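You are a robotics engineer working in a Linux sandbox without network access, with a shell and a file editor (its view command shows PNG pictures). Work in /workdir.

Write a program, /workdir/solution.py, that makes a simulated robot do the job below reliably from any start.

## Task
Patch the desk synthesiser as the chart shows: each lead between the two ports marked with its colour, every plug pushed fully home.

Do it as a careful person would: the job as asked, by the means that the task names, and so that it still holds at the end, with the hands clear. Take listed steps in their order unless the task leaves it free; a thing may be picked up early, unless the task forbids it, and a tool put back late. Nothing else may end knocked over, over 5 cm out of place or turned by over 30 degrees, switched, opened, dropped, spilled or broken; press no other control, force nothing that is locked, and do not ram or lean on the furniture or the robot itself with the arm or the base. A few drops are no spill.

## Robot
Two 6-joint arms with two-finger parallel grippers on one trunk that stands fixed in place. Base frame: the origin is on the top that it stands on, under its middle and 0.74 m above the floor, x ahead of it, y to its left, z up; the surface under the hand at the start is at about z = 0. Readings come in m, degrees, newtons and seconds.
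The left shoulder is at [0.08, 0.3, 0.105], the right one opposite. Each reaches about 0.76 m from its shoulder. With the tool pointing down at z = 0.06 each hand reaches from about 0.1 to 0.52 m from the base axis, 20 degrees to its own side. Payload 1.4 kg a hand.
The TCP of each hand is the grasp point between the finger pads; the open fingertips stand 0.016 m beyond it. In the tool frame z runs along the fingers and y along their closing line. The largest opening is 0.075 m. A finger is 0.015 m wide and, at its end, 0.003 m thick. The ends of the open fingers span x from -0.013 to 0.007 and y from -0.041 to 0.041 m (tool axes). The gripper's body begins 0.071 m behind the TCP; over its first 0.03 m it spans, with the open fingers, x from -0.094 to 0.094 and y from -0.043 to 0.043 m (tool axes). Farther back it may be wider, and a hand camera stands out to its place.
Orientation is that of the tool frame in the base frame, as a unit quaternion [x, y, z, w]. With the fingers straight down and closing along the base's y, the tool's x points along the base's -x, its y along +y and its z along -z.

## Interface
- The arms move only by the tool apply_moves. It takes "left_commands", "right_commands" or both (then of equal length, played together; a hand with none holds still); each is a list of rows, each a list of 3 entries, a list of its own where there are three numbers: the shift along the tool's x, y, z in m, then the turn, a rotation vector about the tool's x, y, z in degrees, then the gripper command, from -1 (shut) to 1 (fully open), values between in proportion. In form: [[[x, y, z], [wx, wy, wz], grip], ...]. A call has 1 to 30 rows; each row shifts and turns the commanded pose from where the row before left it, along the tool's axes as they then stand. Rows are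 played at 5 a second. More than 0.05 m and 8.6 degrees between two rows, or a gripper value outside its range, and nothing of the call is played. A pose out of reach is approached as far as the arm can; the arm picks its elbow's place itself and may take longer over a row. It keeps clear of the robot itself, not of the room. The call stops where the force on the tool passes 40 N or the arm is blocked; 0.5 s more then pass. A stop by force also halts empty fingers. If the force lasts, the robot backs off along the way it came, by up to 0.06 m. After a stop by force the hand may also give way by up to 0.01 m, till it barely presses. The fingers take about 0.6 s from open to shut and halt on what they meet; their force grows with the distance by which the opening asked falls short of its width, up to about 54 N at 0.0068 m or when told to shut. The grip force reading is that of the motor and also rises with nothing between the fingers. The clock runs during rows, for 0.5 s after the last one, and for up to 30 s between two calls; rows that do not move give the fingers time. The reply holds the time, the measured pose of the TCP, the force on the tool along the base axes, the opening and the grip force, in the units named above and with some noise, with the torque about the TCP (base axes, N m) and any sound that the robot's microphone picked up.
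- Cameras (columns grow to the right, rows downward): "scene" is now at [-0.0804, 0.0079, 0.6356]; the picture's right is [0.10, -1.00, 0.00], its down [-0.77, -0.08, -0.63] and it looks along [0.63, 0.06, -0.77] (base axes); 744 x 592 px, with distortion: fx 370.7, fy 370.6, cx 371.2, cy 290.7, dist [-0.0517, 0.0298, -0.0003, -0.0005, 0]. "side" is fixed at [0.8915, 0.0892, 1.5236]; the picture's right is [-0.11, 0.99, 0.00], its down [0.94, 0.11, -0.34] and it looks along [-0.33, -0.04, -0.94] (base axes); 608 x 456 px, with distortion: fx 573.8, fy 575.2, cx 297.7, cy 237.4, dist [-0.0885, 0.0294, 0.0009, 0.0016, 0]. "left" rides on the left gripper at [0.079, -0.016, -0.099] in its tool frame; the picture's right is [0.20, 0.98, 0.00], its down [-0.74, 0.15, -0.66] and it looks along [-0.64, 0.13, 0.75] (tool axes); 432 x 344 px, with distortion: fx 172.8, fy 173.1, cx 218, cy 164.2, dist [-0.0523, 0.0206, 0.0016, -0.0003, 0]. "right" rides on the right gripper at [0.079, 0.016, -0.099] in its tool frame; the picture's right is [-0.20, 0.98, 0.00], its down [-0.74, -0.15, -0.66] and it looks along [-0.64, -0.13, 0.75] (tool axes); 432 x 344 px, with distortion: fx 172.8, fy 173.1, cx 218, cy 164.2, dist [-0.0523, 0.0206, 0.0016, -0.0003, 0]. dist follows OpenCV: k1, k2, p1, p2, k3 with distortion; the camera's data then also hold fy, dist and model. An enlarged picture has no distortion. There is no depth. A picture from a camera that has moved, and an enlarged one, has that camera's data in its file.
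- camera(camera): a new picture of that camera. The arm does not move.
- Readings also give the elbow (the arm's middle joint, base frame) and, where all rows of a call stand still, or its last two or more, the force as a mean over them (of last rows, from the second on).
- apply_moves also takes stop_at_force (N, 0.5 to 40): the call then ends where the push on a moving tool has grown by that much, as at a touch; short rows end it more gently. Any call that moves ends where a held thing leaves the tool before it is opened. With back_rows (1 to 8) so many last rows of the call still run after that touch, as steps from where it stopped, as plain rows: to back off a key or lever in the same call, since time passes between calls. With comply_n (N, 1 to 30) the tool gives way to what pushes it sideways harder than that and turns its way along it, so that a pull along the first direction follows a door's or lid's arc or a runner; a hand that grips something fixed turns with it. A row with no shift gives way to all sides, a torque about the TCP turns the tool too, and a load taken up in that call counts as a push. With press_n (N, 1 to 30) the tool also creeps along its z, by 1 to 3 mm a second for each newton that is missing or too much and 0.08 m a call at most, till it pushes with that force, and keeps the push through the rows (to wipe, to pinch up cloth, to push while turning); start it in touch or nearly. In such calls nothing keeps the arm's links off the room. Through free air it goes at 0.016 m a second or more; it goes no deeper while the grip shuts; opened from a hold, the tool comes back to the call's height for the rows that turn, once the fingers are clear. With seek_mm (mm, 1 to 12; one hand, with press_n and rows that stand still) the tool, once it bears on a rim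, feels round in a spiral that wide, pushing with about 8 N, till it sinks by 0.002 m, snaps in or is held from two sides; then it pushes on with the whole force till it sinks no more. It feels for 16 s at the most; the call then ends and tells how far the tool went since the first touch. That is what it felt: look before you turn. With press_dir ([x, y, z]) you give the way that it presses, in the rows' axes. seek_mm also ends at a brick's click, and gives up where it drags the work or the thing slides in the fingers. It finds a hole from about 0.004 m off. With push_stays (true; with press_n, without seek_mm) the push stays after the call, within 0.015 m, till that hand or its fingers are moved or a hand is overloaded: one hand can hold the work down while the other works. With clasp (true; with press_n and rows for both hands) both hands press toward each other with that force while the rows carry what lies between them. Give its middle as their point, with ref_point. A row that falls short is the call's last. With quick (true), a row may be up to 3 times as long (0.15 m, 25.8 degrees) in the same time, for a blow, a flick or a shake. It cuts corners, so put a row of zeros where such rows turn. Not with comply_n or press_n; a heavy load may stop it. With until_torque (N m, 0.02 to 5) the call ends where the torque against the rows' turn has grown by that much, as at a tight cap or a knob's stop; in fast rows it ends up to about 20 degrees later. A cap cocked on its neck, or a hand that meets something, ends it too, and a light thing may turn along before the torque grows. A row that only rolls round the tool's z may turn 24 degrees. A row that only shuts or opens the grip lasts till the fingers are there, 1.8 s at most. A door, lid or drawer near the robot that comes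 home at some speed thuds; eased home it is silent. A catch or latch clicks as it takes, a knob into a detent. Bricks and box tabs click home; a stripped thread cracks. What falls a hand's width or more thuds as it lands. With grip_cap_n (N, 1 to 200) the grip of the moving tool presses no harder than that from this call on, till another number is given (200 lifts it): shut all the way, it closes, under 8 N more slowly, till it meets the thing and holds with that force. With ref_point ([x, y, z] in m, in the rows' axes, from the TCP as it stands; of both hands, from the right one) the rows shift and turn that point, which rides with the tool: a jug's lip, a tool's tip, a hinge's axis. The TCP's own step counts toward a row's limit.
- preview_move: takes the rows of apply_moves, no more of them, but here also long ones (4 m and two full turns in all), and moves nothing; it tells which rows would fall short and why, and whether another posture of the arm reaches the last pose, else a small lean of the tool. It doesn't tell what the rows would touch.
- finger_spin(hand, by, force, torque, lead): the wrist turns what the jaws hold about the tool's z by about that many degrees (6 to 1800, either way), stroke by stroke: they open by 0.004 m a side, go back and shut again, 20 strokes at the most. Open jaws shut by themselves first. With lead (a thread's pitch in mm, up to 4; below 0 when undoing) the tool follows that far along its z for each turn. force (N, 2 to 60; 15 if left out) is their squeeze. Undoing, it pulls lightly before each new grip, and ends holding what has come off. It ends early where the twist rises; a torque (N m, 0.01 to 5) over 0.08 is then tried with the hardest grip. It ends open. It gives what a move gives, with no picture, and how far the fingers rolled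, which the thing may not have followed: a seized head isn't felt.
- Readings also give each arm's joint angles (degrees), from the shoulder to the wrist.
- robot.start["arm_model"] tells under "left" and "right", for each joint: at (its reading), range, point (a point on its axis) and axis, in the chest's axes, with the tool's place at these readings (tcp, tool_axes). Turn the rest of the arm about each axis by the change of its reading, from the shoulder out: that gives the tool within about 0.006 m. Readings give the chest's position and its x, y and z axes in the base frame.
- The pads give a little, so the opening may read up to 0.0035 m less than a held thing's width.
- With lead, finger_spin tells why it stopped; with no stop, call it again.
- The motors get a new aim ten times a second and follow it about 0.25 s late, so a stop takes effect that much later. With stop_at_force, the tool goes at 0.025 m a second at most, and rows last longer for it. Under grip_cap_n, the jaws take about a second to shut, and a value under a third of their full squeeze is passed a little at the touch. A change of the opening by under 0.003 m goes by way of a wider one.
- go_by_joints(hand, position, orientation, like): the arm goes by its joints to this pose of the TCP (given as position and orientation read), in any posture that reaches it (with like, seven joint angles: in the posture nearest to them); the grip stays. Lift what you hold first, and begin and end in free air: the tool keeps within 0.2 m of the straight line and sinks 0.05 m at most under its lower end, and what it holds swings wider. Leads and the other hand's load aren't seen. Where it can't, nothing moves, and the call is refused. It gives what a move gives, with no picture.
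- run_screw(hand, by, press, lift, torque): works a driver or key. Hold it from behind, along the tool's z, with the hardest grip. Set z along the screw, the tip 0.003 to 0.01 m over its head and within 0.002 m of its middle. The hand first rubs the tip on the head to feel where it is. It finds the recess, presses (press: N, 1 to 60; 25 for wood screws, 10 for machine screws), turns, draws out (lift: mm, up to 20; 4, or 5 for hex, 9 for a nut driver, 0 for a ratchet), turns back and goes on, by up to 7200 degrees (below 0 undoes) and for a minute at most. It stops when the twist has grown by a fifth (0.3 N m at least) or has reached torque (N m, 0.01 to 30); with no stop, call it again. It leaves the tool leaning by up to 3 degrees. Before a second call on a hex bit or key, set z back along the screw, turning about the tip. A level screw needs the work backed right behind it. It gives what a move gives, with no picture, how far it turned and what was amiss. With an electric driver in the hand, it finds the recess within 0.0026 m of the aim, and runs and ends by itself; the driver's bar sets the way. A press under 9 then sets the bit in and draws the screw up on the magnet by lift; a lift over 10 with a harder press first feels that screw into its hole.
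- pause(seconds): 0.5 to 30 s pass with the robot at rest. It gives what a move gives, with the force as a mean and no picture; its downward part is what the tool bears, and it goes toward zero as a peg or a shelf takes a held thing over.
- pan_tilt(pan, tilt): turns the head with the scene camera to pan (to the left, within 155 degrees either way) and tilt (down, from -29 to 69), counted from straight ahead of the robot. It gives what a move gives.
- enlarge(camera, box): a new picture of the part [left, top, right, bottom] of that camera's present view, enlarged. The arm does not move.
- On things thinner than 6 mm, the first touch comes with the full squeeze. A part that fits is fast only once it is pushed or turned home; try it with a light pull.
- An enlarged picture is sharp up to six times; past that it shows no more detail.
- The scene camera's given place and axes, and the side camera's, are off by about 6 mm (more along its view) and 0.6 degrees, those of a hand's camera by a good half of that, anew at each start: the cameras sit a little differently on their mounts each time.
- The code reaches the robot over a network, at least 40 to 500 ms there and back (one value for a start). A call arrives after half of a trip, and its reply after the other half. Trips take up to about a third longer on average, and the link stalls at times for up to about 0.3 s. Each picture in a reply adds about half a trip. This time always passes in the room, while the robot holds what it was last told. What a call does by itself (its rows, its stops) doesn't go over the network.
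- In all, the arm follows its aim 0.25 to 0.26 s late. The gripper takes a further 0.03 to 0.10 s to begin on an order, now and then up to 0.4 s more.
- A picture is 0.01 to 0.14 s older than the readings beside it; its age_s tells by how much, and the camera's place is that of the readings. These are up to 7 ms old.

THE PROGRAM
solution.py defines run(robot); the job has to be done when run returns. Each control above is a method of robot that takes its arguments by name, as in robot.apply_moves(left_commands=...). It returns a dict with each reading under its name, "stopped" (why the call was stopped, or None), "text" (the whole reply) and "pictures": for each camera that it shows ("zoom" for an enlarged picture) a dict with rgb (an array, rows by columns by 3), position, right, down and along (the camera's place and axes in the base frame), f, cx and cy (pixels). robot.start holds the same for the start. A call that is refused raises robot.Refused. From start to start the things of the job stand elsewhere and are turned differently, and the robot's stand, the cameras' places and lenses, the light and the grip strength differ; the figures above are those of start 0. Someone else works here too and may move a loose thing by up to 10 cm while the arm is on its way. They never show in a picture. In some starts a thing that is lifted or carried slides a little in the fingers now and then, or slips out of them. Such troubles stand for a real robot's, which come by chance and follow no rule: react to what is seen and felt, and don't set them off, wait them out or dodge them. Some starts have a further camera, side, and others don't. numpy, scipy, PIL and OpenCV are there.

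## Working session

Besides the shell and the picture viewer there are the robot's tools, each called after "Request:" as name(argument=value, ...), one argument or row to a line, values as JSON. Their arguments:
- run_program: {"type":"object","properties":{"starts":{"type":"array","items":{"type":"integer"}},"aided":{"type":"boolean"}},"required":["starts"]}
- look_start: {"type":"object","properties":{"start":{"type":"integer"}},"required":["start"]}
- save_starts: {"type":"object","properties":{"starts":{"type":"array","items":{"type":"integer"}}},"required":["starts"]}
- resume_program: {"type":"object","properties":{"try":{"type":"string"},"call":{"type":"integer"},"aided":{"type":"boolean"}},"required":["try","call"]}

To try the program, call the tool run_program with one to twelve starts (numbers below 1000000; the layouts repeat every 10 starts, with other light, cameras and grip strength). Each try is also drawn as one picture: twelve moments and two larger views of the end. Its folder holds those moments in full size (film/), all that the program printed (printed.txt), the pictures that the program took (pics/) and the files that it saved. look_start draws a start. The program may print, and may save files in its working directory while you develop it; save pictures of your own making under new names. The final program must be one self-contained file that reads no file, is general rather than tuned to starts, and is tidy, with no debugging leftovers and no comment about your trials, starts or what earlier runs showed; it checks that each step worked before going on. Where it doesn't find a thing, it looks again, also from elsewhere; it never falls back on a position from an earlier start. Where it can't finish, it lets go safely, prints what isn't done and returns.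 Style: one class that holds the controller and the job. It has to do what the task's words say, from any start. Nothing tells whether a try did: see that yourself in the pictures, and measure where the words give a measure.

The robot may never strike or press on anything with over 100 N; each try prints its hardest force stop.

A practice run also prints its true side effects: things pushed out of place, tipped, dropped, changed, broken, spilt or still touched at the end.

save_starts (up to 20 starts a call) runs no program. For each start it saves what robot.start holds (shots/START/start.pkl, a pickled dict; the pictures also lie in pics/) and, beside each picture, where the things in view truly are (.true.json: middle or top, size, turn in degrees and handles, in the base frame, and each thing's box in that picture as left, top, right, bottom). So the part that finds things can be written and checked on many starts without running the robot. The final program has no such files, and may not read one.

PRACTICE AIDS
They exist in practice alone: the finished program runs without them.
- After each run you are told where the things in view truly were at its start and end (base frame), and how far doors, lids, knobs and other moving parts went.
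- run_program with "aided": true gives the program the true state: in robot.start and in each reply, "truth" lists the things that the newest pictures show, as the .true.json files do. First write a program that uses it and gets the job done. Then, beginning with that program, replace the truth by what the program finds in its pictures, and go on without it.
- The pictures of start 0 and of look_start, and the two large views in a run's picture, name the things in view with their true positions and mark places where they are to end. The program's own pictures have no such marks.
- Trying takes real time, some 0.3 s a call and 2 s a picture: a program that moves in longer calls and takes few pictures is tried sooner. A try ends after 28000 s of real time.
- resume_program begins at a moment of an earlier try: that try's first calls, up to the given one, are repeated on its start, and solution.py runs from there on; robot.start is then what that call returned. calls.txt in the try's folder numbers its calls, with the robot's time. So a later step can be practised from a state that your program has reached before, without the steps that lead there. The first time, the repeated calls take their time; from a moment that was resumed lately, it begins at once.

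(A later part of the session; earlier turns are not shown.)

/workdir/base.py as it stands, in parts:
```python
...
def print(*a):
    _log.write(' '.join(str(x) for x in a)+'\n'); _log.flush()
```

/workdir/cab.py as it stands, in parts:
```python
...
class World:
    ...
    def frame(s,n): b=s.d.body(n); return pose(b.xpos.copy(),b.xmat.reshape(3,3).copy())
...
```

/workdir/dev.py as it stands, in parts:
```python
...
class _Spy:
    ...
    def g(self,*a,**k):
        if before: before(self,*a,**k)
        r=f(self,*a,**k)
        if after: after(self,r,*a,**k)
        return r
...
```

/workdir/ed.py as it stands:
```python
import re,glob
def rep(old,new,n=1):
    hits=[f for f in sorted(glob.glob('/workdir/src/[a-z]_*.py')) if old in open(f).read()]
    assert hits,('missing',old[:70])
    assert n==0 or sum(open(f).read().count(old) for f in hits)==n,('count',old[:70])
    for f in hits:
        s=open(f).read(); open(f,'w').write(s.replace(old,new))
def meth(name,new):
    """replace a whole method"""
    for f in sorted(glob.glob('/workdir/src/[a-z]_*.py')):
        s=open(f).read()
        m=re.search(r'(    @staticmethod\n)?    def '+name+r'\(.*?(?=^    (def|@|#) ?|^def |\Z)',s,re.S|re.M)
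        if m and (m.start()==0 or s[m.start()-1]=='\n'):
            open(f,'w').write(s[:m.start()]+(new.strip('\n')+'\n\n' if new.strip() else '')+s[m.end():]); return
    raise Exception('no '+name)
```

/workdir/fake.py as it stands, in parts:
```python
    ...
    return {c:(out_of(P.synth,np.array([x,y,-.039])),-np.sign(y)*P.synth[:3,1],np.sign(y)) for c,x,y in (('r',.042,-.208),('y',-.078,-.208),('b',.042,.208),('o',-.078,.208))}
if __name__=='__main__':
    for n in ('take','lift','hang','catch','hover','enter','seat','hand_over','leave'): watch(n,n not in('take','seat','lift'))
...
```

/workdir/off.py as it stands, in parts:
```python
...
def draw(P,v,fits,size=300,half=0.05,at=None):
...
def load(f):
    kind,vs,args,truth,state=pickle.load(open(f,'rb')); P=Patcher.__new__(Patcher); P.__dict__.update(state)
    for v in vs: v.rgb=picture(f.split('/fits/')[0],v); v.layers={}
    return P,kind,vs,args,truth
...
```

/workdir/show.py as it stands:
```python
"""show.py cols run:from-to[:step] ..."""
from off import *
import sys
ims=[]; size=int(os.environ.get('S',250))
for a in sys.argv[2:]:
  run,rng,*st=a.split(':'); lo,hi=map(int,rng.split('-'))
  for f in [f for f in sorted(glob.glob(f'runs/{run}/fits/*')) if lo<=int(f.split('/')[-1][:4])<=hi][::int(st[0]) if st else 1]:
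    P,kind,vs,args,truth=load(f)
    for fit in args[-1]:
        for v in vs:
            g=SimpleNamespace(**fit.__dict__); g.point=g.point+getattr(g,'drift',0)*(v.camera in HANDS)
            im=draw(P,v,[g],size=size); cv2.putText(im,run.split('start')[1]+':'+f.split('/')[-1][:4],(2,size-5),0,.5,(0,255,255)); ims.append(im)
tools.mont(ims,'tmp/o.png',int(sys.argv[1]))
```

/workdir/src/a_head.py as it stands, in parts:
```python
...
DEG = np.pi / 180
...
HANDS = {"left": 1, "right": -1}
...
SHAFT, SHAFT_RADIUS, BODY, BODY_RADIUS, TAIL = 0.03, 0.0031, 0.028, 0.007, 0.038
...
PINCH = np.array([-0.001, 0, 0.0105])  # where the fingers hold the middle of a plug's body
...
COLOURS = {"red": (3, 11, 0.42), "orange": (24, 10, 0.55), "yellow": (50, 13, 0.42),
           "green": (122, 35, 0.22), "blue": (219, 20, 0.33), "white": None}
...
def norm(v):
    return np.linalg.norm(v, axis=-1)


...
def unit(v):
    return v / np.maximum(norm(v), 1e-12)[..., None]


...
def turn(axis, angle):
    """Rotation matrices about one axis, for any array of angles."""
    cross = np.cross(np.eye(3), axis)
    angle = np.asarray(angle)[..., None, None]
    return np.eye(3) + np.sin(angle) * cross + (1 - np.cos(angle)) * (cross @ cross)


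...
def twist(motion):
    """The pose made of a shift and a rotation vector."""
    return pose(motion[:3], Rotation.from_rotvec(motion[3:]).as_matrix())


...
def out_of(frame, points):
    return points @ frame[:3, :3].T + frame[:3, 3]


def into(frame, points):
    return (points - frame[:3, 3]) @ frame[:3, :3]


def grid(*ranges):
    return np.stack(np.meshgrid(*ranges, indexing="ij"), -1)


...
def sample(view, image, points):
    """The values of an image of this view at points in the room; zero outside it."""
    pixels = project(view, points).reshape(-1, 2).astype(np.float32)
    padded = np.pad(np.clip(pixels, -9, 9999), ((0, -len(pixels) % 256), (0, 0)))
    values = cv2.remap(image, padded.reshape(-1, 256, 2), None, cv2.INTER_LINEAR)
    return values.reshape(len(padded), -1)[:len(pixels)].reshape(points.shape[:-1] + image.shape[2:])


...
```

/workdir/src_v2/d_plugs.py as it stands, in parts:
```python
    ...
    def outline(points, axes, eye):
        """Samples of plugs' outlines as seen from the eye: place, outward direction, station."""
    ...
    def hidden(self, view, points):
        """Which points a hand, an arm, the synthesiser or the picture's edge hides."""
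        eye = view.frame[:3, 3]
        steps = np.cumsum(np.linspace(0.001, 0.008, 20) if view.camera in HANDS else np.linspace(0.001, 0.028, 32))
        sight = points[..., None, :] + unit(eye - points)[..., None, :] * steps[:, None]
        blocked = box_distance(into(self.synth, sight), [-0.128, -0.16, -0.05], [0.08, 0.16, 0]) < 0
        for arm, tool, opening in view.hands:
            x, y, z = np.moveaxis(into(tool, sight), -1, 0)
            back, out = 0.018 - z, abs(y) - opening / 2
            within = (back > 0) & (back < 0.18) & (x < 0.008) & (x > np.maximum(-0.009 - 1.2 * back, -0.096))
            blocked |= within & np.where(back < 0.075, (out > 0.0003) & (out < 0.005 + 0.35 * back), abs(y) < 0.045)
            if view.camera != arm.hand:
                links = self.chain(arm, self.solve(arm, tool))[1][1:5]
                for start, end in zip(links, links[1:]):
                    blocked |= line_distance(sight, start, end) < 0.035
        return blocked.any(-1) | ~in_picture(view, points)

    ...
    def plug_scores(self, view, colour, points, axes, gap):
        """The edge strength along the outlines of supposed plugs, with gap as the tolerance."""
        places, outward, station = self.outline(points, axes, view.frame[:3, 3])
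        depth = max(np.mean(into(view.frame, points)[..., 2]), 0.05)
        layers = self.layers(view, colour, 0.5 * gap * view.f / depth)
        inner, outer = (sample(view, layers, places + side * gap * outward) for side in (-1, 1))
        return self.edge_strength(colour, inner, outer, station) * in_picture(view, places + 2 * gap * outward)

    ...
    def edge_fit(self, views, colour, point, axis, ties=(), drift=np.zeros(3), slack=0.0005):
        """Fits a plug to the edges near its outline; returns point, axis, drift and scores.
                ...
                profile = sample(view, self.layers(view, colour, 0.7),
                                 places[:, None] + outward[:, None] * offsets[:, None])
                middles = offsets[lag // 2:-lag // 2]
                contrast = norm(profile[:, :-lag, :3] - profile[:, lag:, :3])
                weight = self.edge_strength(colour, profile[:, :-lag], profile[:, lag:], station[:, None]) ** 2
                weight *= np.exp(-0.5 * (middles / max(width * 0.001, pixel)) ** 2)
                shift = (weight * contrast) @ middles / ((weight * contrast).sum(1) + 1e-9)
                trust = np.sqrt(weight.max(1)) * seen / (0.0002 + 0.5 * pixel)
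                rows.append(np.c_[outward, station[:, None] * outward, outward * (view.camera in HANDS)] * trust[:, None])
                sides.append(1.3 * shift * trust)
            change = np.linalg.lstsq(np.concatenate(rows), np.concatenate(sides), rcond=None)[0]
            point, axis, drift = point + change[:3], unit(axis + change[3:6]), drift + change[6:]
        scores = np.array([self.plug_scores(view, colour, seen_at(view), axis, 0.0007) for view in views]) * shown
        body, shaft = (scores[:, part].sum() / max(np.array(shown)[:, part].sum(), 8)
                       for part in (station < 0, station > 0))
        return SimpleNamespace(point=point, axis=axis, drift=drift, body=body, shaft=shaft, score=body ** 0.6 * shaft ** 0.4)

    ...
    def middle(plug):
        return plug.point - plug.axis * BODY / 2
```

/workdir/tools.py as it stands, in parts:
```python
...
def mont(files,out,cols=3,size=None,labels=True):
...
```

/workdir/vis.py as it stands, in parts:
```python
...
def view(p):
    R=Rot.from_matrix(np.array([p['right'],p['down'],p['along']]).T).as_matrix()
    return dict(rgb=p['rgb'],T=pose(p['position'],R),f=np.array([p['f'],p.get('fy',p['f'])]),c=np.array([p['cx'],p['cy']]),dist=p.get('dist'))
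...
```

```bash
cd /workdir && cat > h1.py <<'E'
from off import *
import sys
rows=[]
for run in sorted(glob.glob('runs/02[67]_*')):
    out=[]
    for f in sorted(glob.glob(run+'/fits/*_fit_*')):
        kind,vs,args,truth,st=pickle.load(open(f,'rb'))
        if len(vs)<2: continue
        fit=args[-1][0]; c=fit.point-0.004*fit.axis
        t=[x for x in truth if x['name']==args[0]+' patch plug']
        if not t: continue
        t=min(t,key=lambda x:norm(np.array(x['centre'])-c))
        out.append((f,args[0],(c-t['centre'])*1000,fit.score))
    if not out: continue
    med=np.median([o[2] for o in out],0)
    bad=[(o[0].split('/')[-1][:4],o[1][0],(o[2]-med).round().astype(int).tolist(),round(float(o[3]),2)) for o in out if norm(o[2]-med)>2.6]
    print(run[5:],len(out),med.round(1),bad)
print(t)
E
python3 h1.py
```

```text
026_start11 1 [ 1.2  1.7 -1.4] []
026_start2 1 [ -2.4 -16.   -1.4] []
026_start4 1 [ 9.   9.4 -2.7] []
026_start5 1 [18.4 -5.7 -3.5] []
026_start6 1 [ 4.8  0.2 -0.1] []
026_start7 1 [ 5.3 -9.6 -4.1] []
026_start8 1 [ 5.3  4.9 -1.8] []
026_start9 1 [ 0.7 -8.1  4.8] []
027_start11 21 [ 2.2  1.5 -0.6] [('0179', 'b', [1, 0, -5], 0.32), ('0330', 'w', [0, 3, 2], 0.4)]
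027_start2 39 [ -5.7 -13.6  -0.8] [('0196', 'b', [3, -7, -2], 0.45), ('0215', 'b', [2, -7, -2], 0.5), ('0219', 'b', [1, -7, -1], 0.37), ('0293', 'w', [0, -1, -15], 0.39), ('0297', 'w', [0, -2, -17], 0.41), ('0305', 'w', [0, 2, -15], 0.42), ('0336', 'w', [1, -5, -7], 0.37), ('0340', 'w', [1, -4, -5], 0.37), ('0347', 'w', [2, -5, -1], 0.42), ('0351', 'w', [2, -6, -6], 0.36), ('0354', 'w', [1, -4, -10], 0.33), ('0360', 'w', [0, -4, -5], 0.38), ('0364', 'w', [1, -5, -6], 0.44), ('0368', 'w', [0, -3, -5], 0.32), ('0383', 'w', [-1, 3, 3], 0.49), ('0415', 'w', [0, 0, 6], 0.41), ('0419', 'w', [1, -4, 6], 0.52), ('0423', 'w', [-2, 3, 5], 0.47), ('0437', 'w', [-1, 3, 1], 0.54)]
027_start4 15 [ 7.4  8.2 -0.1] [('0148', 'b', [4, 0, 0], 0.69), ('0152', 'b', [4, 0, 0], 0.64), ('0159', 'b', [4, 0, 2], 0.61), ('0163', 'b', [3, 1, -1], 0.65), ('0167', 'b', [-5, -1, 1], 0.55), ('0183', 'b', [-6, -2, 1], 0.61), ('0187', 'b', [-20, -5, -2], 0.43), ('0199', 'b', [-11, -6, -7], 0.44)]
027_start5 17 [10.9 -8.9 -0.2] [('0165', 'b', [-4, -2, 0], 0.55), ('0168', 'b', [4, 1, 0], 0.63), ('0180', 'b', [5, 1, 0], 0.49), ('0200', 'b', [-14, -3, -3], 0.4), ('0204', 'b', [-19, -6, -12], 0.35), ('0208', 'b', [-12, -4, -10], 0.29)]
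027_start7 36 [-2.6 -5.6 -0.3] [('0230', 'b', [1, 7, -3], 0.4), ('0370', 'w', [3, 0, 0], 0.61), ('0378', 'w', [-5, 0, 0], 0.54), ('0394', 'w', [3, 0, 0], 0.7), ('0398', 'w', [-4, 0, 1], 0.63), ('0428', 'w', [3, -1, 1], 0.63), ('0441', 'w', [4, 0, 0], 0.74), ('0445', 'w', [3, 0, 0], 0.64)]
027_start9 22 [10.  -9.3 -0.3] [('0232', 'b', [-1, 3, 3], 0.46), ('0249', 'b', [2, -7, -3], 0.4), ('0253', 'b', [1, -7, -1], 0.3)]
{'name': 'blue patch plug', 'centre': [0.45, 0.078, 0.083], 'size': [0.014, 0.014, 0.068], 'yaw': -37.0, 'tilt': 1, 'foot_top_z': [0.049, 0.117]}
```

```bash
cd /workdir && S=330 python3 show.py 4 027_start2:196-196 027_start2:293-293 027_start2:336-336 027_start2:419-419 027_start9:253-253 027_start11:179-179 027_start7:378-378 027_start4:148-148
```

```text
(no output)
```

View /workdir/tmp/o.png

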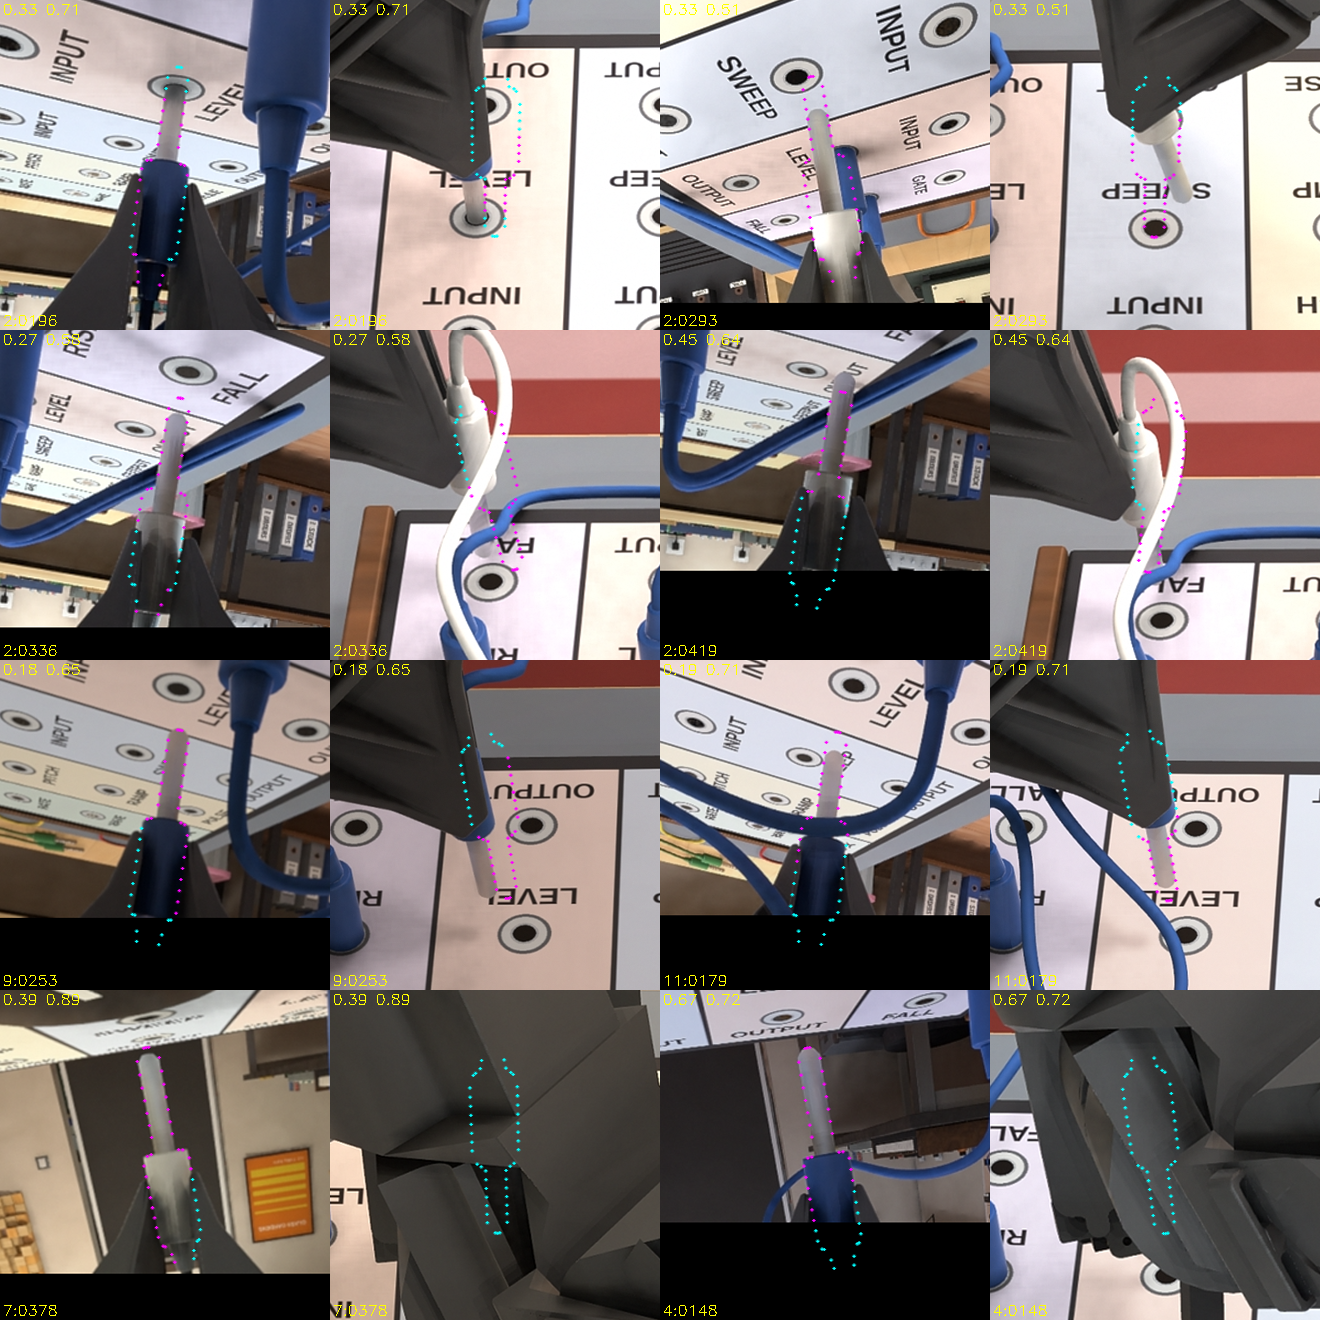

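```bash
cd /workdir && cat > h2.py <<'E'
"""collects held-plug samples with truth in my frame"""
from off import *
import sys
data=[]
for run in sorted(sum([glob.glob('runs/%s_*'%a) for a in sys.argv[1:]],[])):
    out=[]
    for f in sorted(glob.glob(run+'/fits/*_fit_*')):
        kind,vs,args,truth,st=pickle.load(open(f,'rb'))
        fit=args[-1][0]; c=fit.point-0.004*fit.axis
        t=[x for x in truth if x['name']==args[0]+' patch plug']
        if not t: continue
        t=min(t,key=lambda x:norm(np.array(x['centre'])-c))
        out.append([f,len(vs),c-t['centre'],np.array(t['centre']),t.get('tilt')])
    med=np.median([o[2] for o in out if o[1]==2],0)
    data+=[(o[0],o[1],o[3]+med,o[4]) for o in out]
pickle.dump(data,open('tmp/held.pkl','wb')); print(len(data))
E
python3 h2.py 027
cat > h3.py <<'E'
from off import *
import sys
data=pickle.load(open('tmp/held.pkl','rb'))
def paired(P,view,colour,points,axes,gap):
    s=P.plug_scores(view,colour,points,axes,gap)
    sides=np.sqrt(s[...,0:34:2]*s[...,1:34:2])
    return np.stack([sides[...,:8].mean(-1),sides[...,8:15].mean(-1),s[...,34:38].mean(-1),s[...,38:42].mean(-1),s[...,42:].mean(-1)],-1)
W=np.array([.25,.4,.15,.05,.15])
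def measure(P,vs,colour):
    arm=P.arms[vs[0].camera]; g=arm.grasp
    tool=vs[0].frame@np.linalg.inv(arm.mount@twist(arm.errors[12:]))
    along,off,lean=np.moveaxis(grid(np.arange(-10,11)*.001,np.arange(-18,19)*.001,np.arange(-21,22,3)*DEG),-1,0)
    a0=unit(g.axis*[1,0,1]); n0=np.cross(Y,a0)
    axes=turn(Y,lean)@a0
    pts=PINCH+(along[...,None]+.029)*a0+off[...,None]*n0-.015*axes
    def prior(pts,axes):
        return 0.1*np.log1p((norm(pts-axes*BODY/2-PINCH)/.006)**2)+0.03*np.log1p((norm(axes-a0)/.1)**2)
    ok=norm(pts-axes*BODY/2-PINCH)<.011
    sc=np.full(ok.shape,-1.)
    sc[ok]=sum(paired(P,v,colour,out_of(tool,pts[ok]),axes[ok]@tool[:3,:3].T,.0012)@W for v in vs)-prior(pts,axes)[ok]
    peaks=np.argwhere((sc==maximum_filter(sc,(5,5,7)))&ok); peaks=sorted(map(tuple,peaks),key=lambda i:-sc[i])[:4]
    ac=tool[:3,1]; ties=[(s,ac,ac@tool[:3,3],.001) for s in (0,-BODY)]
    fits=[]
    for i in peaks:
        f=P.edge_fit(vs,colour,out_of(tool,pts[i]),tool[:3,:3]@axes[i],ties)
        f.parts=np.array([paired(P,v,colour,f.point+f.drift*(v.camera in HANDS),f.axis,.0007) for v in vs])
        f.total=(f.parts@W).sum()-prior(into(tool,f.point),f.axis@tool[:3,:3]); f.coarse=sc[i]; f.mid=into(tool,P.middle(f))
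        fits.append(f)
    return sorted(fits,key=lambda f:-f.total)
if __name__=='__main__':
  t0=time.time(); ims=[]
  for f,n,c,tilt in data:
    if n!=int(sys.argv[1]): continue
    P,kind,vs,args,truth=load(f)
    fits=measure(P,vs,args[0]); e=[(x.point-.004*x.axis-c)*1000 for x in fits]
    if norm(e[0])>2.5:
        print(f[14:-4].replace('/fits/',':'),args[0],e[0].round(1),(fits[0].mid*1000).round(),[(round(float(x.total),2),round(float(norm(d)))) for x,d in zip(fits,e)],fits[0].parts.round(1).tolist())
  print(time.time()-t0)
E
python3 h3.py 2
```

```text
218
11:0106_fit_14 blue [0.6 6.4 1.4] [-4. -0. 12.] [(0.82, 7), (0.78, 2), (0.78, 1), (0.74, 7)] [[0.20000000298023224, 0.699999988079071, 0.699999988079071, 0.10000000149011612, 0.30000001192092896], [0.0, 0.6000000238418579, 0.0, 0.10000000149011612, 0.699999988079071]]
11:0343_fit_47 white [-0.6  6.5  1.4] [ 1. -0.  7.] [(0.81, 7), (0.77, 4), (0.73, 4), (0.45, 12)] [[0.10000000149011612, 0.800000011920929, 0.30000001192092896, 0.10000000149011612, 0.800000011920929], [0.10000000149011612, 0.6000000238418579, 0.30000001192092896, 0.0, 0.8999999761581421]]
2:0347_fit_49 white [ 0.4  0.8 -6.7] [ 1. -0. 19.] [(0.81, 7), (0.76, 1), (0.74, 3), (0.64, 17)] [[0.20000000298023224, 0.800000011920929, 0.30000001192092896, 0.0, 0.699999988079071], [0.10000000149011612, 0.6000000238418579, 0.5, 0.10000000149011612, 0.8999999761581421]]
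2:0351_fit_50 white [-1.   5.3 -2.3] [ 3. -0. 12.] [(0.83, 6), (0.79, 5), (0.77, 15), (0.67, 7)] [[0.10000000149011612, 0.800000011920929, 0.5, 0.0, 0.800000011920929], [0.10000000149011612, 0.4000000059604645, 0.6000000238418579, 0.0, 0.800000011920929]]
2:0400_fit_60 white [-1.2  2.5  0.3] [-5. -0. 15.] [(0.93, 3), (0.7, 8), (0.57, 11), (0.55, 9)] [[0.10000000149011612, 0.800000011920929, 0.6000000238418579, 0.0, 0.8999999761581421], [0.10000000149011612, 0.4000000059604645, 0.30000001192092896, 0.699999988079071, 0.8999999761581421]]
2:0415_fit_62 white [-0.1  4.3  2.8] [-4.  1. 10.] [(0.87, 5), (0.71, 7), (0.69, 7), (0.64, 4)] [[0.0, 0.699999988079071, 0.5, 0.0, 0.800000011920929], [0.10000000149011612, 0.5, 0.6000000238418579, 0.10000000149011612, 0.800000011920929]]
2:0419_fit_63 white [-0.   2.5  0.5] [-4. -0. 14.] [(0.77, 3), (0.63, 12), (0.63, 7), (0.5, 22)] [[0.10000000149011612, 0.800000011920929, 0.30000001192092896, 0.0, 0.800000011920929], [0.10000000149011612, 0.4000000059604645, 0.20000000298023224, 0.20000000298023224, 0.800000011920929]]
2:0433_fit_65 white [-2.   2.8 -1.8] [-6. -0. 15.] [(0.97, 4), (0.92, 5), (0.86, 11), (0.83, 3)] [[0.10000000149011612, 0.800000011920929, 0.5, 0.20000000298023224, 0.800000011920929], [0.30000001192092896, 0.5, 0.4000000059604645, 0.5, 0.8999999761581421]]
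2:0447_fit_68 white [-1.3  5.5  0.9] [-3. -0. 11.] [(0.88, 6), (0.72, 0), (0.72, 8), (0.6, 8)] [[0.10000000149011612, 0.699999988079071, 0.6000000238418579, 0.20000000298023224, 0.20000000298023224], [0.10000000149011612, 0.6000000238418579, 0.30000001192092896, 0.30000001192092896, 0.800000011920929]]
4:0148_fit_21 blue [3.7 0.3 0. ] [-1.  0. 19.] [(0.64, 4), (0.58, 13), (0.34, 8)] [[0.4000000059604645, 0.699999988079071, 0.800000011920929, 0.0, 0.8999999761581421], [0.0, 0.30000001192092896, 0.0, 0.0, 0.10000000149011612]]
4:0152_fit_22 blue [ 4.   0.4 -0.4] [-1.  0. 19.] [(0.58, 4), (0.57, 1), (0.43, 6), (0.37, 8)] [[0.4000000059604645, 0.699999988079071, 0.800000011920929, 0.20000000298023224, 0.800000011920929], [0.0, 0.20000000298023224, 0.0, 0.0, 0.0]]
4:0159_fit_23 blue [9.5 0.6 3.2] [-2.  0. 20.] [(0.51, 10), (0.47, 5), (0.41, 6), (0.23, 10)] [[0.4000000059604645, 0.5, 0.699999988079071, 0.30000001192092896, 0.800000011920929], [0.0, 0.20000000298023224, 0.0, 0.0, 0.6000000238418579]]
4:0163_fit_24 blue [ 2.5  0.5 -1.3] [-0.  0. 19.] [(0.73, 3), (0.57, 7)] [[0.30000001192092896, 0.699999988079071, 0.699999988079071, 0.0, 0.800000011920929], [0.0, 0.4000000059604645, 0.0, 0.0, 0.800000011920929]]
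4:0167_fit_25 blue [-5.3 -1.1  0.6] [ 2.  1. 13.] [(0.61, 5), (0.6, 6), (0.57, 5), (0.45, 6)] [[0.20000000298023224, 0.699999988079071, 0.800000011920929, 0.0, 0.8999999761581421], [0.0, 0.20000000298023224, 0.0, 0.0, 0.20000000298023224]]
4:0183_fit_27 blue [-5.  -2.1  0.6] [ 2.  0. 13.] [(0.66, 5), (0.65, 6), (0.62, 8), (0.43, 5)] [[0.30000001192092896, 0.6000000238418579, 0.800000011920929, 0.0, 0.8999999761581421], [0.0, 0.10000000149011612, 0.0, 0.0, 0.699999988079071]]
4:0187_fit_28 blue [-12.9  -3.5  -0.8] [6. 1. 6.] [(0.45, 13), (0.36, 11), (0.36, 3), (0.26, 7)] [[0.10000000149011612, 0.5, 0.6000000238418579, 0.0, 0.8999999761581421], [0.0, 0.10000000149011612, 0.0, 0.0, 0.5]]
4:0199_fit_29 blue [ 2.8 -3.3 -0.8] [ 0.  0. 17.] [(0.45, 4), (0.42, 4), (0.2, 8)] [[0.4000000059604645, 0.5, 0.699999988079071, 0.4000000059604645, 0.800000011920929], [0.0, 0.20000000298023224, 0.0, 0.0, 0.10000000149011612]]
5:0165_fit_20 blue [-4.4 -1.8  0.1] [0. 0. 9.] [(0.68, 5), (0.68, 5), (0.47, 10), (0.34, 6)] [[0.10000000149011612, 0.6000000238418579, 0.5, 0.0, 0.8999999761581421], [0.0, 0.30000001192092896, 0.0, 0.0, 0.8999999761581421]]
5:0168_fit_21 blue [3.6 1.2 0.2] [-4.  0. 16.] [(0.59, 4), (0.59, 4), (0.48, 3), (0.23, 11)] [[0.20000000298023224, 0.5, 0.800000011920929, 0.30000001192092896, 0.8999999761581421], [0.0, 0.10000000149011612, 0.0, 0.0, 0.699999988079071]]
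5:0180_fit_22 blue [3.8 0.8 0.6] [-4.  0. 15.] [(0.46, 4), (0.43, 7), (0.4, 3), (0.33, 10)] [[0.20000000298023224, 0.4000000059604645, 0.699999988079071, 0.30000001192092896, 0.6000000238418579], [0.0, 0.20000000298023224, 0.0, 0.0, 0.4000000059604645]]
5:0200_fit_25 blue [-10.9  -2.7  -2.2] [1. 1. 6.] [(0.56, 11), (0.53, 11), (0.29, 11), (0.26, 12)] [[0.10000000149011612, 0.4000000059604645, 0.699999988079071, 0.0, 0.800000011920929], [0.0, 0.4000000059604645, 0.0, 0.0, 0.4000000059604645]]
5:0204_fit_26 blue [-2.9 -1.4  2.3] [-5.  0. 17.] [(0.49, 4), (0.44, 5), (0.38, 13), (0.36, 4)] [[0.10000000149011612, 0.20000000298023224, 0.5, 0.10000000149011612, 0.800000011920929], [0.0, 0.6000000238418579, 0.0, 0.0, 0.30000001192092896]]
5:0208_fit_27 blue [-4.9 -1.5 -2. ] [-2.  1. 11.] [(0.43, 6), (0.39, 6), (0.35, 8), (0.33, 4)] [[0.10000000149011612, 0.30000001192092896, 0.30000001192092896, 0.0, 0.800000011920929], [0.0, 0.4000000059604645, 0.0, 0.0, 0.0]]
7:0378_fit_60 white [-5.  -0.3  0.1] [ 1.  0. 10.] [(0.79, 5), (0.78, 5), (0.32, 20), (0.23, 14)] [[0.20000000298023224, 0.8999999761581421, 0.699999988079071, 0.0, 0.8999999761581421], [0.0, 0.30000001192092896, 0.10000000149011612, 0.0, 0.20000000298023224]]
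7:0394_fit_62 white [ 2.6 -0.5 -0.2] [-2.  0. 15.] [(0.72, 3), (0.54, 6), (0.21, 13)] [[0.30000001192092896, 0.8999999761581421, 0.800000011920929, 0.0, 0.800000011920929], [0.0, 0.20000000298023224, 0.0, 0.0, 0.20000000298023224]]
7:0398_fit_63 white [-7.5  0.2  1.1] [1. 1. 8.] [(0.68, 8), (0.51, 4), (0.25, 13)] [[0.20000000298023224, 0.800000011920929, 0.800000011920929, 0.0, 0.5], [0.0, 0.20000000298023224, 0.0, 0.0, 0.699999988079071]]
7:0428_fit_67 white [ 2.5 -1.   0.3] [-2. -0. 14.] [(0.59, 3), (0.58, 1), (0.44, 7), (0.37, 8)] [[0.30000001192092896, 0.800000011920929, 0.800000011920929, 0.0, 0.4000000059604645], [0.0, 0.20000000298023224, 0.10000000149011612, 0.0, 0.10000000149011612]]
7:0445_fit_70 white [ 2.7 -0.   0.5] [-1.  0. 14.] [(0.72, 3), (0.69, 6), (0.48, 5), (0.47, 7)] [[0.30000001192092896, 0.8999999761581421, 0.699999988079071, 0.0, 0.800000011920929], [0.0, 0.20000000298023224, 0.0, 0.0, 0.10000000149011612]]
9:0232_fit_31 blue [-0.6  3.1  2.6] [-0. -0.  4.] [(0.75, 4), (0.41, 6), (0.38, 1)] [[0.0, 0.800000011920929, 0.800000011920929, 0.0, 0.699999988079071], [0.0, 0.5, 0.0, 0.0, 0.8999999761581421]]
9:0277_fit_39 blue [ 1.3 -5.6 -1.6] [-6.  0. 14.] [(0.77, 6), (0.74, 1)] [[0.10000000149011612, 0.800000011920929, 0.800000011920929, 0.30000001192092896, 0.800000011920929], [0.0, 0.5, 0.20000000298023224, 0.0, 0.4000000059604645]]
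107.50043416023254
```

```bash
cd /workdir && cat > h3.py <<'E'
from off import *
import sys
data=pickle.load(open('tmp/held.pkl','rb'))
def evidence(P,view,colour,points,axes,gap=0.0011):
    places,outward,station=P.outline(points,axes,view.frame[:3,3])
    layers=P.layers(view,colour,0.4*gap*view.f/norm(points[0]-view.frame[:3,3]))
    inner,outer=(sample(view,layers,places+side*gap*outward) for side in (-1,1))
    c=norm(inner[...,:3]-outer[...,:3])**2
    s=c/(c+0.06**2)
    shaft=inner[:,16:30,:3].reshape(-1,7,2,3)
    even=1/(1+(norm(shaft-np.median(shaft,1)[:,None])/0.1)**2)
    metal=1-inner[:,16:30,3]*(0.8 if COLOURS[colour] else 0)
    sides=((s[:,16:30]*metal).reshape(-1,7,2)*even).prod(-1)
    tip=(s[:,42:]/(1+(norm(inner[:,42:,:3]-shaft[:,-1].mean(1)[:,None])/0.15)**2)).mean(-1)
    like=inner[...,3] if COLOURS[colour] else 0.5+0.5*inner[...,3]
    shoulder=(s*like)[:,34:38].mean(-1)
    body=(s*like)[:,:16].mean(-1)
    return sides.mean(-1)*(0.5+0.5*tip+0.5*shoulder)+0.3*body
def measure(P,vs,colour,mem):
    arm=P.arms[vs[0].camera]; g=arm.grasp
    if g.axis[1]==0 or arm.hand not in mem: mem[arm.hand]=SimpleNamespace(first=g.axis,ev={})
    m=mem[arm.hand]
    tool=vs[0].frame@np.linalg.inv(arm.mount@twist(arm.errors[12:]))
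    along,off,lean=np.moveaxis(grid(np.arange(-10,11)*.001,np.arange(-18,19)*.001,np.arange(-21,22,3)*DEG),-1,0)
    a0=m.first; n0=np.cross(Y,a0)
    axes=turn(Y,lean)@a0
    pts=PINCH+(along[...,None]+.029)*a0+off[...,None]*n0-.015*axes
    d=norm(pts-axes*BODY/2-PINCH); ok=d<.011
    pts,axes=pts[ok],axes[ok]; prior=0.1*(d[ok]/.008)**2+0.1*(lean[ok]/.3)**2
    W,A=out_of(tool,pts),axes@tool[:3,:3].T
    for v in vs:
        i=prior.argmin()
        share=1-P.hidden(v,W[i]+np.linspace(.003,.02,5)[:,None]*A[i]).mean()
        m.ev[v.camera]=m.ev.get(v.camera,0)*(1-0.55*share)+share*evidence(P,v,colour,W,A)
    i=(sum(m.ev.values())-prior).argmax()
    ac=tool[:3,1]; dp=np.cross(ac,A[i])
    ties=[(s,ac,ac@tool[:3,3],.001) for s in (0,-BODY)]+[(s,dp,dp@W[i],.0005) for s in (0,SHAFT)]
    f=P.edge_fit(vs,colour,W[i],A[i],ties); f.mid=into(tool,P.middle(f)); f.ev=[round(float(e[i]),2) for e in m.ev.values()]; f.share=share
    a=f.axis@tool[:3,:3]; f.slant=np.arctan2(a[0],a[2])/DEG; f.first=np.arctan2(a0[0],a0[2])/DEG
    return f
if __name__=='__main__':
  t0=time.time(); ims=[]; mem={}
  for f,n,c,tilt in data:
    P,kind,vs,args,truth=load(f)
    x=measure(P,vs,args[0],mem); e=(x.point-.004*x.axis-c)*1000
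    dt=np.degrees(np.arccos(-x.axis[2]))-tilt
    if norm(e)>(2.2 if n==2 else 6) or abs(dt)>5:
        print(f[14:-4].replace('/fits/',':')[:7],n,args[0],e.round(1),(x.mid*1000).round(),'slant %.0f/%.0f dt %.0f'%(x.slant,x.first,dt),x.ev,round(x.share,1))
  print(time.time()-t0)
E
python3 h3.py
```

```text
11:0063 1 blue [-0.1 -1.5 -5.7] [-4. -0. 14.] slant 32/53 dt -22 [1.0] 1.0
11:0067 1 blue [ 3.4 -5.6  2.1] [-7. -1. 17.] slant 35/53 dt 1 [0.99] 1.0
11:0081 1 blue [ 2.7  9.2 -1.7] [-5. -1. 16.] slant 57/54 dt -0 [0.75] 1.0
11:0086 1 blue [ 2.5  7.7 -0.8] [-4. -1. 15.] slant 57/54 dt 0 [1.3] 1.0
11:0172 1 blue [ 0.4  6.2 -3.7] [ 4. -0.  8.] slant 46/40 dt 5 [0.26] 1.0
11:0173 1 blue [  0.8   7.7 -12.4] [10.  0. 15.] slant 49/40 dt 8 [0.51] 1.0
11:0179 2 blue [ 0.6  0.5 -4.6] [ 1. -0. 12.] slant 39/40 dt 1 [0.93, 0.5] 0.8
11:0330 2 white [ 1.3 -0.7  0.3] [-4. -0. 15.] slant 44/49 dt 6 [1.68, 0.13] 0.8
11:0343 2 white [ 0.9  0.4 -3.5] [-2.  1. 17.] slant 50/49 dt 4 [0.9, 0.8] 0.8
2:0093_ 1 blue [0.7 2.2 3.2] [-6. -0. 13.] slant 68/59 dt 8 [0.92] 1.0
2:0175_ 1 blue [ 0.9 -5.2  4.2] [-5.  0. 13.] slant 41/40 dt 0 [0.9] 1.0
2:0176_ 1 blue [ 1.2 -7.8  3.5] [-7.  1. 16.] slant 45/40 dt -1 [1.42] 1.0
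2:0264_ 1 white [-3.6  3.2 -0.6] [-6. -0. 16.] slant 37/49 dt -13 [0.96] 1.0
2:0269_ 1 white [5.9 1.  2.6] [-6.  0. 21.] slant 40/49 dt -1 [1.26] 1.0
2:0288_ 1 white [2.4 3.5 1.7] [-1. -0. 14.] slant 66/54 dt 10 [1.5] 1.0
2:0340_ 2 white [-0.3  2.3 -0.3] [-4. -0. 14.] slant 44/49 dt -3 [1.49, 0.35] 0.8
2:0360_ 2 white [-0.5  2.6  1. ] [-4.  1. 13.] slant 44/49 dt 2 [1.11, 0.49] 0.8
2:0433_ 2 white [-1.1  2.5 -3.1] [-2.  1. 13.] slant 43/49 dt 10 [1.25, 0.5] 0.8
2:0447_ 2 white [-0.   0.1 -7.8] [ 0. -0. 21.] slant 54/49 dt 0 [0.88, 0.68] 0.6
4:0086_ 1 blue [-0.1  7.4 -2. ] [ 1.  0. 20.] slant 52/58 dt 6 [1.0] 1.0
4:0142_ 1 blue [0.  5.6 1.1] [-1.  0. 19.] slant 52/58 dt 6 [1.56] 1.0
4:0148_ 2 blue [ 4.2  0.5 -0.1] [-0.  0. 19.] slant 59/58 dt -1 [1.48, 0.0] 0.0
4:0152_ 2 blue [ 4.6  0.5 -0.4] [-1.  0. 19.] slant 59/58 dt -1 [1.55, 0.0] 0.0
4:0159_ 2 blue [ 3.7 -0.5  1.1] [-0.  0. 19.] slant 61/58 dt -3 [1.1, 0.0] 0.0
4:0163_ 2 blue [ 2.   0.4 -1.2] [ 0.  0. 17.] slant 59/58 dt 0 [1.43, 0.0] 0.0
4:0167_ 2 blue [ 3.7  0.6 -0.2] [-0.  0. 19.] slant 62/58 dt -3 [1.41, 0.0] 0.0
4:0179_ 2 blue [ 3.3 -0.9 -1. ] [-0.  0. 18.] slant 61/58 dt -3 [1.66, 0.0] 0.0
4:0183_ 2 blue [ 4.  -0.3  2. ] [-1.  0. 19.] slant 59/58 dt -1 [1.36, 0.0] 0.0
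4:0187_ 2 blue [4.5 0.  2.6] [-1.  0. 19.] slant 58/58 dt 0 [1.17, 0.0] 0.0
4:0199_ 2 blue [ 3.8 -3.1 -0.3] [-0.  0. 18.] slant 61/58 dt -3 [1.2, 0.0] 0.0
5:0165_ 2 blue [2.3 0.9 0.1] [-3. -0. 14.] slant 54/54 dt 0 [0.92, 0.0] 0.0
5:0168_ 2 blue [2.4 0.8 0.2] [-3.  0. 14.] slant 57/54 dt -2 [0.71, 0.0] 0.0
5:0180_ 2 blue [3.2 0.6 0.3] [-4.  0. 15.] slant 54/54 dt 1 [0.51, 0.0] 0.0
5:0184_ 2 blue [ 3.   1.  -0.2] [-3. -0. 15.] slant 54/54 dt -0 [0.53, 0.0] 0.0
5:0188_ 2 blue [ 3.   0.6 -1.3] [-3.  0. 15.] slant 54/54 dt -1 [0.52, 0.0] 0.0
5:0200_ 2 blue [1.8 2.3 0.7] [-4.  0. 15.] slant 54/54 dt 1 [0.53, 0.0] 0.0
5:0204_ 2 blue [2.1 1.7 3.4] [-4.  0. 15.] slant 51/54 dt 5 [0.54, 0.0] 0.0
5:0208_ 2 blue [1.6 0.4 2.3] [-3.  0. 13.] slant 45/54 dt 10 [0.46, 0.0] 0.0
5:0210_ 1 blue [ 8.5  4.  -1.2] [ 2.  0. 20.] slant 36/54 dt 19 [0.65, 0.0] 1.0
5:0212_ 1 blue [7.1 3.4 1. ] [-1.  0. 19.] slant 36/54 dt 19 [0.72, 0.0] 1.0
5:0256_ 1 blue [ 5.2 -7.2 12.2] [-1.  0. 13.] slant 41/40 dt -2 [1.17] 1.0
5:0257_ 1 blue [ 3.5 -5.7 -0.1] [ 1. -0. 16.] slant 37/40 dt -4 [1.57] 1.0
7:0084_ 1 blue [-1.   6.6  0.5] [-4. -0. 17.] slant 60/60 dt 0 [0.87] 1.0
7:0344_ 1 white [ 1.1 -7.5  0.7] [-3.  0. 18.] slant 54/54 dt -3 [1.02] 1.0
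7:0370_ 2 white [-1.4 -0.1  0.5] [ 1.  0. 10.] slant 53/59 dt 6 [1.58, 0.0] 0.0
7:0374_ 2 white [ 2.7 -0.  -0.1] [-1.  0. 15.] slant 56/59 dt -3 [1.75, 0.0] 0.0
7:0378_ 2 white [ 3.1 -0.4  0.1] [-1.  0. 15.] slant 56/59 dt 2 [2.02, 0.0] 0.0
7:0390_ 2 white [ 2.3 -1.4 -0.3] [-1.  0. 15.] slant 56/59 dt 2 [2.17, 0.0] 0.0
7:0394_ 2 white [ 2.8 -0.5 -0.4] [-1.  0. 15.] slant 56/59 dt 1 [2.12, 0.0] 0.0
7:0410_ 2 white [ 2.3 -1.4 -0.4] [-1. -0. 15.] slant 59/59 dt -0 [2.13, 0.0] 0.0
7:0428_ 2 white [ 2.3 -1.   0. ] [-2. -0. 15.] slant 59/59 dt 0 [1.65, 0.0] 0.0
7:0445_ 2 white [ 2.5 -0.   0.4] [-1.  0. 14.] slant 56/59 dt 2 [1.98, 0.0] 0.0
9:0089_ 1 blue [0.8 0.8 1.9] [ 0. -0. 14.] slant 69/60 dt 8 [0.71] 1.0
9:0195_ 1 blue [ 3.8 -6.2  1.2] [-6.  0. 13.] slant 42/40 dt -0 [1.34] 1.0
9:0315_ 1 white [-5.2 -3.3  1.3] [-5. -0. 14.] slant 38/49 dt -11 [0.89] 1.0
9:0322_ 1 white [-0.  10.9 -0.3] [ 1. -1.  8.] slant 37/49 dt 0 [1.16] 1.0
130.42851400375366
```

```bash
cd /workdir && cat > h4.py <<'E'
from off import *
data=pickle.load(open('tmp/held.pkl','rb'))
R={0:[],1:[]}; strips=[]
for f,n,c,tilt in data:
    if n!=2: continue
    kind,vs,args,truth,st=pickle.load(open(f,'rb')); fit=args[-1][0]
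    if norm(fit.point-.004*fit.axis-c)>.0012 or fit.point[2]<0.087: continue
    P,kind,vs,args,truth=load(f)
    for k,v in enumerate(vs):
        p=fit.point+fit.drift*(k==0)
        pl,out,station=P.outline(p,fit.axis,v.frame[:3,3])
        o=np.arange(-12,13)*.0001
        pr=sample(v,cv2.GaussianBlur(v.rgb,(0,0),.8),pl[:,None]+out[:,None]*o[:,None])
        g=norm(pr[:,2:]-pr[:,:-2]); e=o[1:-1][g.argmax(1)]*1000
        e[(g.max(1)<.02)|P.hidden(v,pl)]=np.nan; R[k].append(e)
        if k==0:
            ac=unit(np.cross(fit.axis,v.frame[:3,3]-p)); G=grid(np.arange(-.042,.036,.0002),np.arange(-.011,.011,.0002))
            strips.append(sample(v,v.rgb,p+G[...,:1]*fit.axis+G[...,1:]*ac))
for k in R:
    m=np.nanmedian(R[k],0); print(len(R[k]),'body',m[:16].round(2),'\nshaft',m[16:30].round(2),'\ntail',m[30:34],'shoulder',m[34:38],'back',m[38:42],'tip',m[42:])
im=np.hstack([np.mean(strips,0)]+strips[::6])[...,::-1]*255
for s in (-.028,0,.03): im[int(round((s+.042)/.0002)),::6]=(255,0,255)
cv2.imwrite('tmp/o.png',im[:,:1430])
E
python3 h4.py 2>/dev/null
```

```text
59 body [ 0.    0.    0.15 -0.05  0.4  -0.3  -0.85  0.6  -1.1  -1.1  -1.1  -1.1  -1.     nan -1.1    nan] 
shaft [0.1  0.1  0.05 0.   0.05 0.   0.   0.   0.   0.05 0.   0.   0.   0.  ] 
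tail [-0.3 -0.1  0.1 -0.1] shoulder [0.2 0.1 0.2 0.1] back [-0.3  -0.3  -0.4   0.15] tip [-0.1 -0.1 -0.1]
59 body [-0.15  0.1    nan  0.     nan  0.1    nan  0.05   nan  0.    0.3   0.25  0.3   0.15  0.4   0.2 ] 
shaft [ 0.1  0.2 -0.1  0.  -0.1 -0.1  0.   0.   0.   0.   0.   0.   0.   0.1] 
tail [-0.5  -0.05  1.1  -0.2 ] shoulder [0.1 0.2 0.1 0.1] back [ 0.   nan -0.1 -0.1] tip [0.2  0.1  0.15]
```

View /workdir/tmp/o.png

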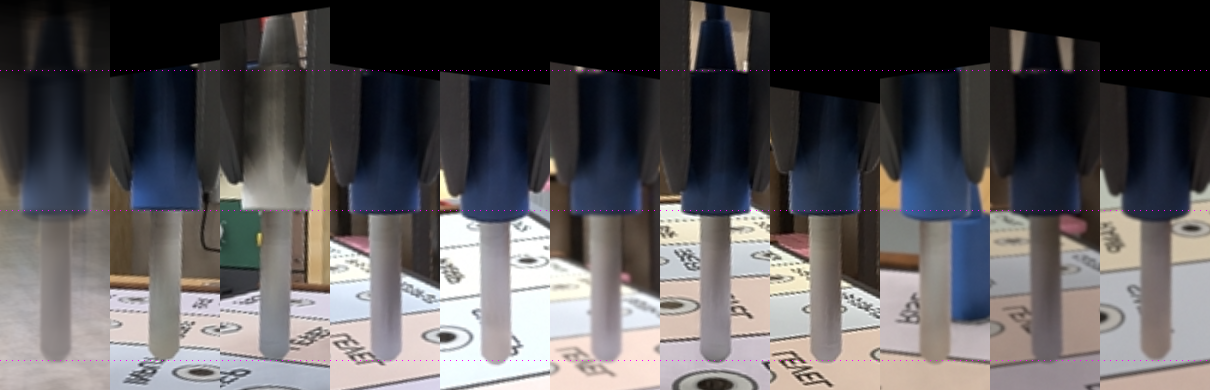

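```bash
cd /workdir && cat > p1.py <<'E'
from ed import *
rep("(out > 0.0003) & (out","(out > -0.0008) & (out")
E
python3 p1.py
cat > h5.py <<'E'
from off import *
data=pickle.load(open('tmp/held.pkl','rb'))
E=[]
for f,n,c,tilt in data:
    if n!=2: continue
    kind,vs,args,truth,st=pickle.load(open(f,'rb')); fit=args[-1][0]
    if norm(fit.point-.004*fit.axis-c)>.0012 or fit.point[2]<0.087: continue
    P,kind,vs,args,truth=load(f); arm=P.arms[vs[0].camera]
    tool=vs[0].frame@np.linalg.inv(arm.mount@twist(arm.errors[12:])); ac=tool[:3,1]; dp=np.cross(ac,fit.axis)
    ties=[(s,ac,ac@tool[:3,3],.001) for s in (0,-BODY)]
    two=P.edge_fit(vs,args[0],fit.point,fit.axis,ties)
    one=P.edge_fit(vs[:1],args[0],fit.point,fit.axis,ties)
    tied=P.edge_fit(vs[:1],args[0],fit.point,fit.axis,ties+[(1,dp,dp@fit.point,.01)])
    E.append([dp@(g.point+s*g.axis-two.point-s*two.axis)*1000 for g in (one,tied) for s in (0,SHAFT)])
print(np.mean(E,0),np.std(E,0))
E
python3 h5.py
```

```text
[-0.6873  0.7076  1.1922  1.1185] [2.6106 3.5224 4.4292 4.3167]
```

```bash
cd /workdir && cat >> h5.py <<'E'
print(np.array(E)[:,3].round(1)); print(np.array(E)[:,1].round(1))
E
python3 h5.py
```

```text
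[-0.6873  0.7076  1.1922  1.1185] [2.6106 3.5224 4.4292 4.3167]
[ 0.4  1.9 -2.  -1.7  1.  -1.5 -0.2 -0.1  0.7 -1.5 -1.5 -1.  -0.8 -1.4 -1.3  3.8 10.2  4.3 -0.2 10.2 -0.5 -7.1  2.4 -3.5 -0.9 -2.1 -1.7 -1.6 -0.9 -0.2 -0.5  0.5 -1.7
 -0.9  6.6  5.  -1.  -0.9  2.2 -1.2 10.3 -2.3 -2.6 -3.1 -0.7  0.4  0.9 -0.2  0.2 -0.6 -0.5 -1.1  8.  11.8  5.5  1.   0.2 16.1 11.2]
[ 0.8  3.9 -2.9 -3.  -2.9 -1.5 -0.2  1.4  6.4 -1.2 -1.3 -2.7 -1.1 -1.8 -0.7 13.4  7.9  3.7 -1.4  3.6 -0.3 -5.4  3.  -3.1  1.1 -2.4 -2.1 -2.6 -1.8 -0.6  1.9 -0.  -0.
 -1.8  4.5  2.8 -1.2 -1.3  5.  -2.   5.1 -2.8 -3.8 -3.5 -0.   5.   0.8  1.1  1.1 -0.3 -0.5 -0.9  4.6  4.9  3.1 -0.9 -0.   7.3  7.3]
```

```bash
cd /workdir && cp -r src src_v3 && cat > p1.py <<'E'
from ed import *
rep("""                rows.append(np.c_[outward, station[:, None] * outward, outward * (view.camera in HANDS)] * trust[:, None])
                sides.append(1.3 * shift * trust)
""","""                unswell = np.diag(trust) - 0.9 * np.outer(trust, trust ** 2) / (trust @ trust + 1)  # shading thins an outline
                rows.append(unswell @ np.c_[outward, station[:, None] * outward, outward * (view.camera in HANDS)])
                sides.append(unswell @ shift * 1.3)
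""")
E
python3 p1.py; python3 h5.py
```

```text
[-0.6286  0.8068  1.5172  1.4945] [2.93   4.188  5.003  4.8649]
[ 0.6 -1.6 -2.  -1.7  0.8 -1.5 -0.2 -0.2  0.8 -1.5 -1.4 -0.9 -0.9 -1.4 -1.3  4.3 11.7 12.9 -0.1 13.2 -0.5 -6.9  2.7 -3.3 -1.3 -1.9 -1.8 -1.3 -0.7 -0.2  4.4  0.5 -0.3
 -0.9  7.5  7.8 -1.1 -0.9  7.4 -0.9 10.3 -2.5 -2.8 -3.3  0.5 -0.7  0.9 -0.1  0.3 -0.6 -0.5 -1.1  8.6 12.2 10.1  1.1  0.4 16.6  0.7]
[ 0.8 -1.7 -2.9 -3.1 -3.  -1.6 -0.1  1.7  5.5 -1.3 -1.2 -3.  -1.2 -1.8 -0.7 15.1  8.7  7.1 -1.3  5.9 -0.3 -4.3  3.7 -3.3 -1.9 -2.2 -2.2 -2.1 -1.6 -0.6  1.9  0.   0.
 -1.8  4.9  5.7 -1.3 -1.4 15.8 -1.8  5.4 -3.2 -4.1 -3.9  0.  -1.2  0.8  1.1  1.1 -0.3 -0.4 -0.9  4.9  5.   5.4 -0.9  0.1  7.3  2.4]
```

```bash
cd /workdir && cp src_v3/d_plugs.py src/ && cat > h6.py <<'E'
from off import *
data=pickle.load(open('tmp/held.pkl','rb'))
ims=[]
for f,n,c,tilt in data:
    if n!=2: continue
    kind,vs,args,truth,st=pickle.load(open(f,'rb')); fit=args[-1][0]
    if norm(fit.point-.004*fit.axis-c)>.0012 or fit.point[2]<0.087: continue
    P,kind,vs,args,truth=load(f); arm=P.arms[vs[0].camera]
    tool=vs[0].frame@np.linalg.inv(arm.mount@twist(arm.errors[12:])); ac=tool[:3,1]; dp=np.cross(ac,fit.axis)
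    ties=[(s,ac,ac@tool[:3,3],.001) for s in (0,-BODY)]
    tied=P.edge_fit(vs[:1],args[0],fit.point,fit.axis,ties+[(1,dp,dp@fit.point,.01)])
    if abs(dp@(tied.point-fit.point))>.005: ims.append(draw(P,vs[0],[tied],size=400,half=.036))
tools.mont(ims[:6],'tmp/o.png',3)
E
python3 h6.py
```

```text
(no output)
```

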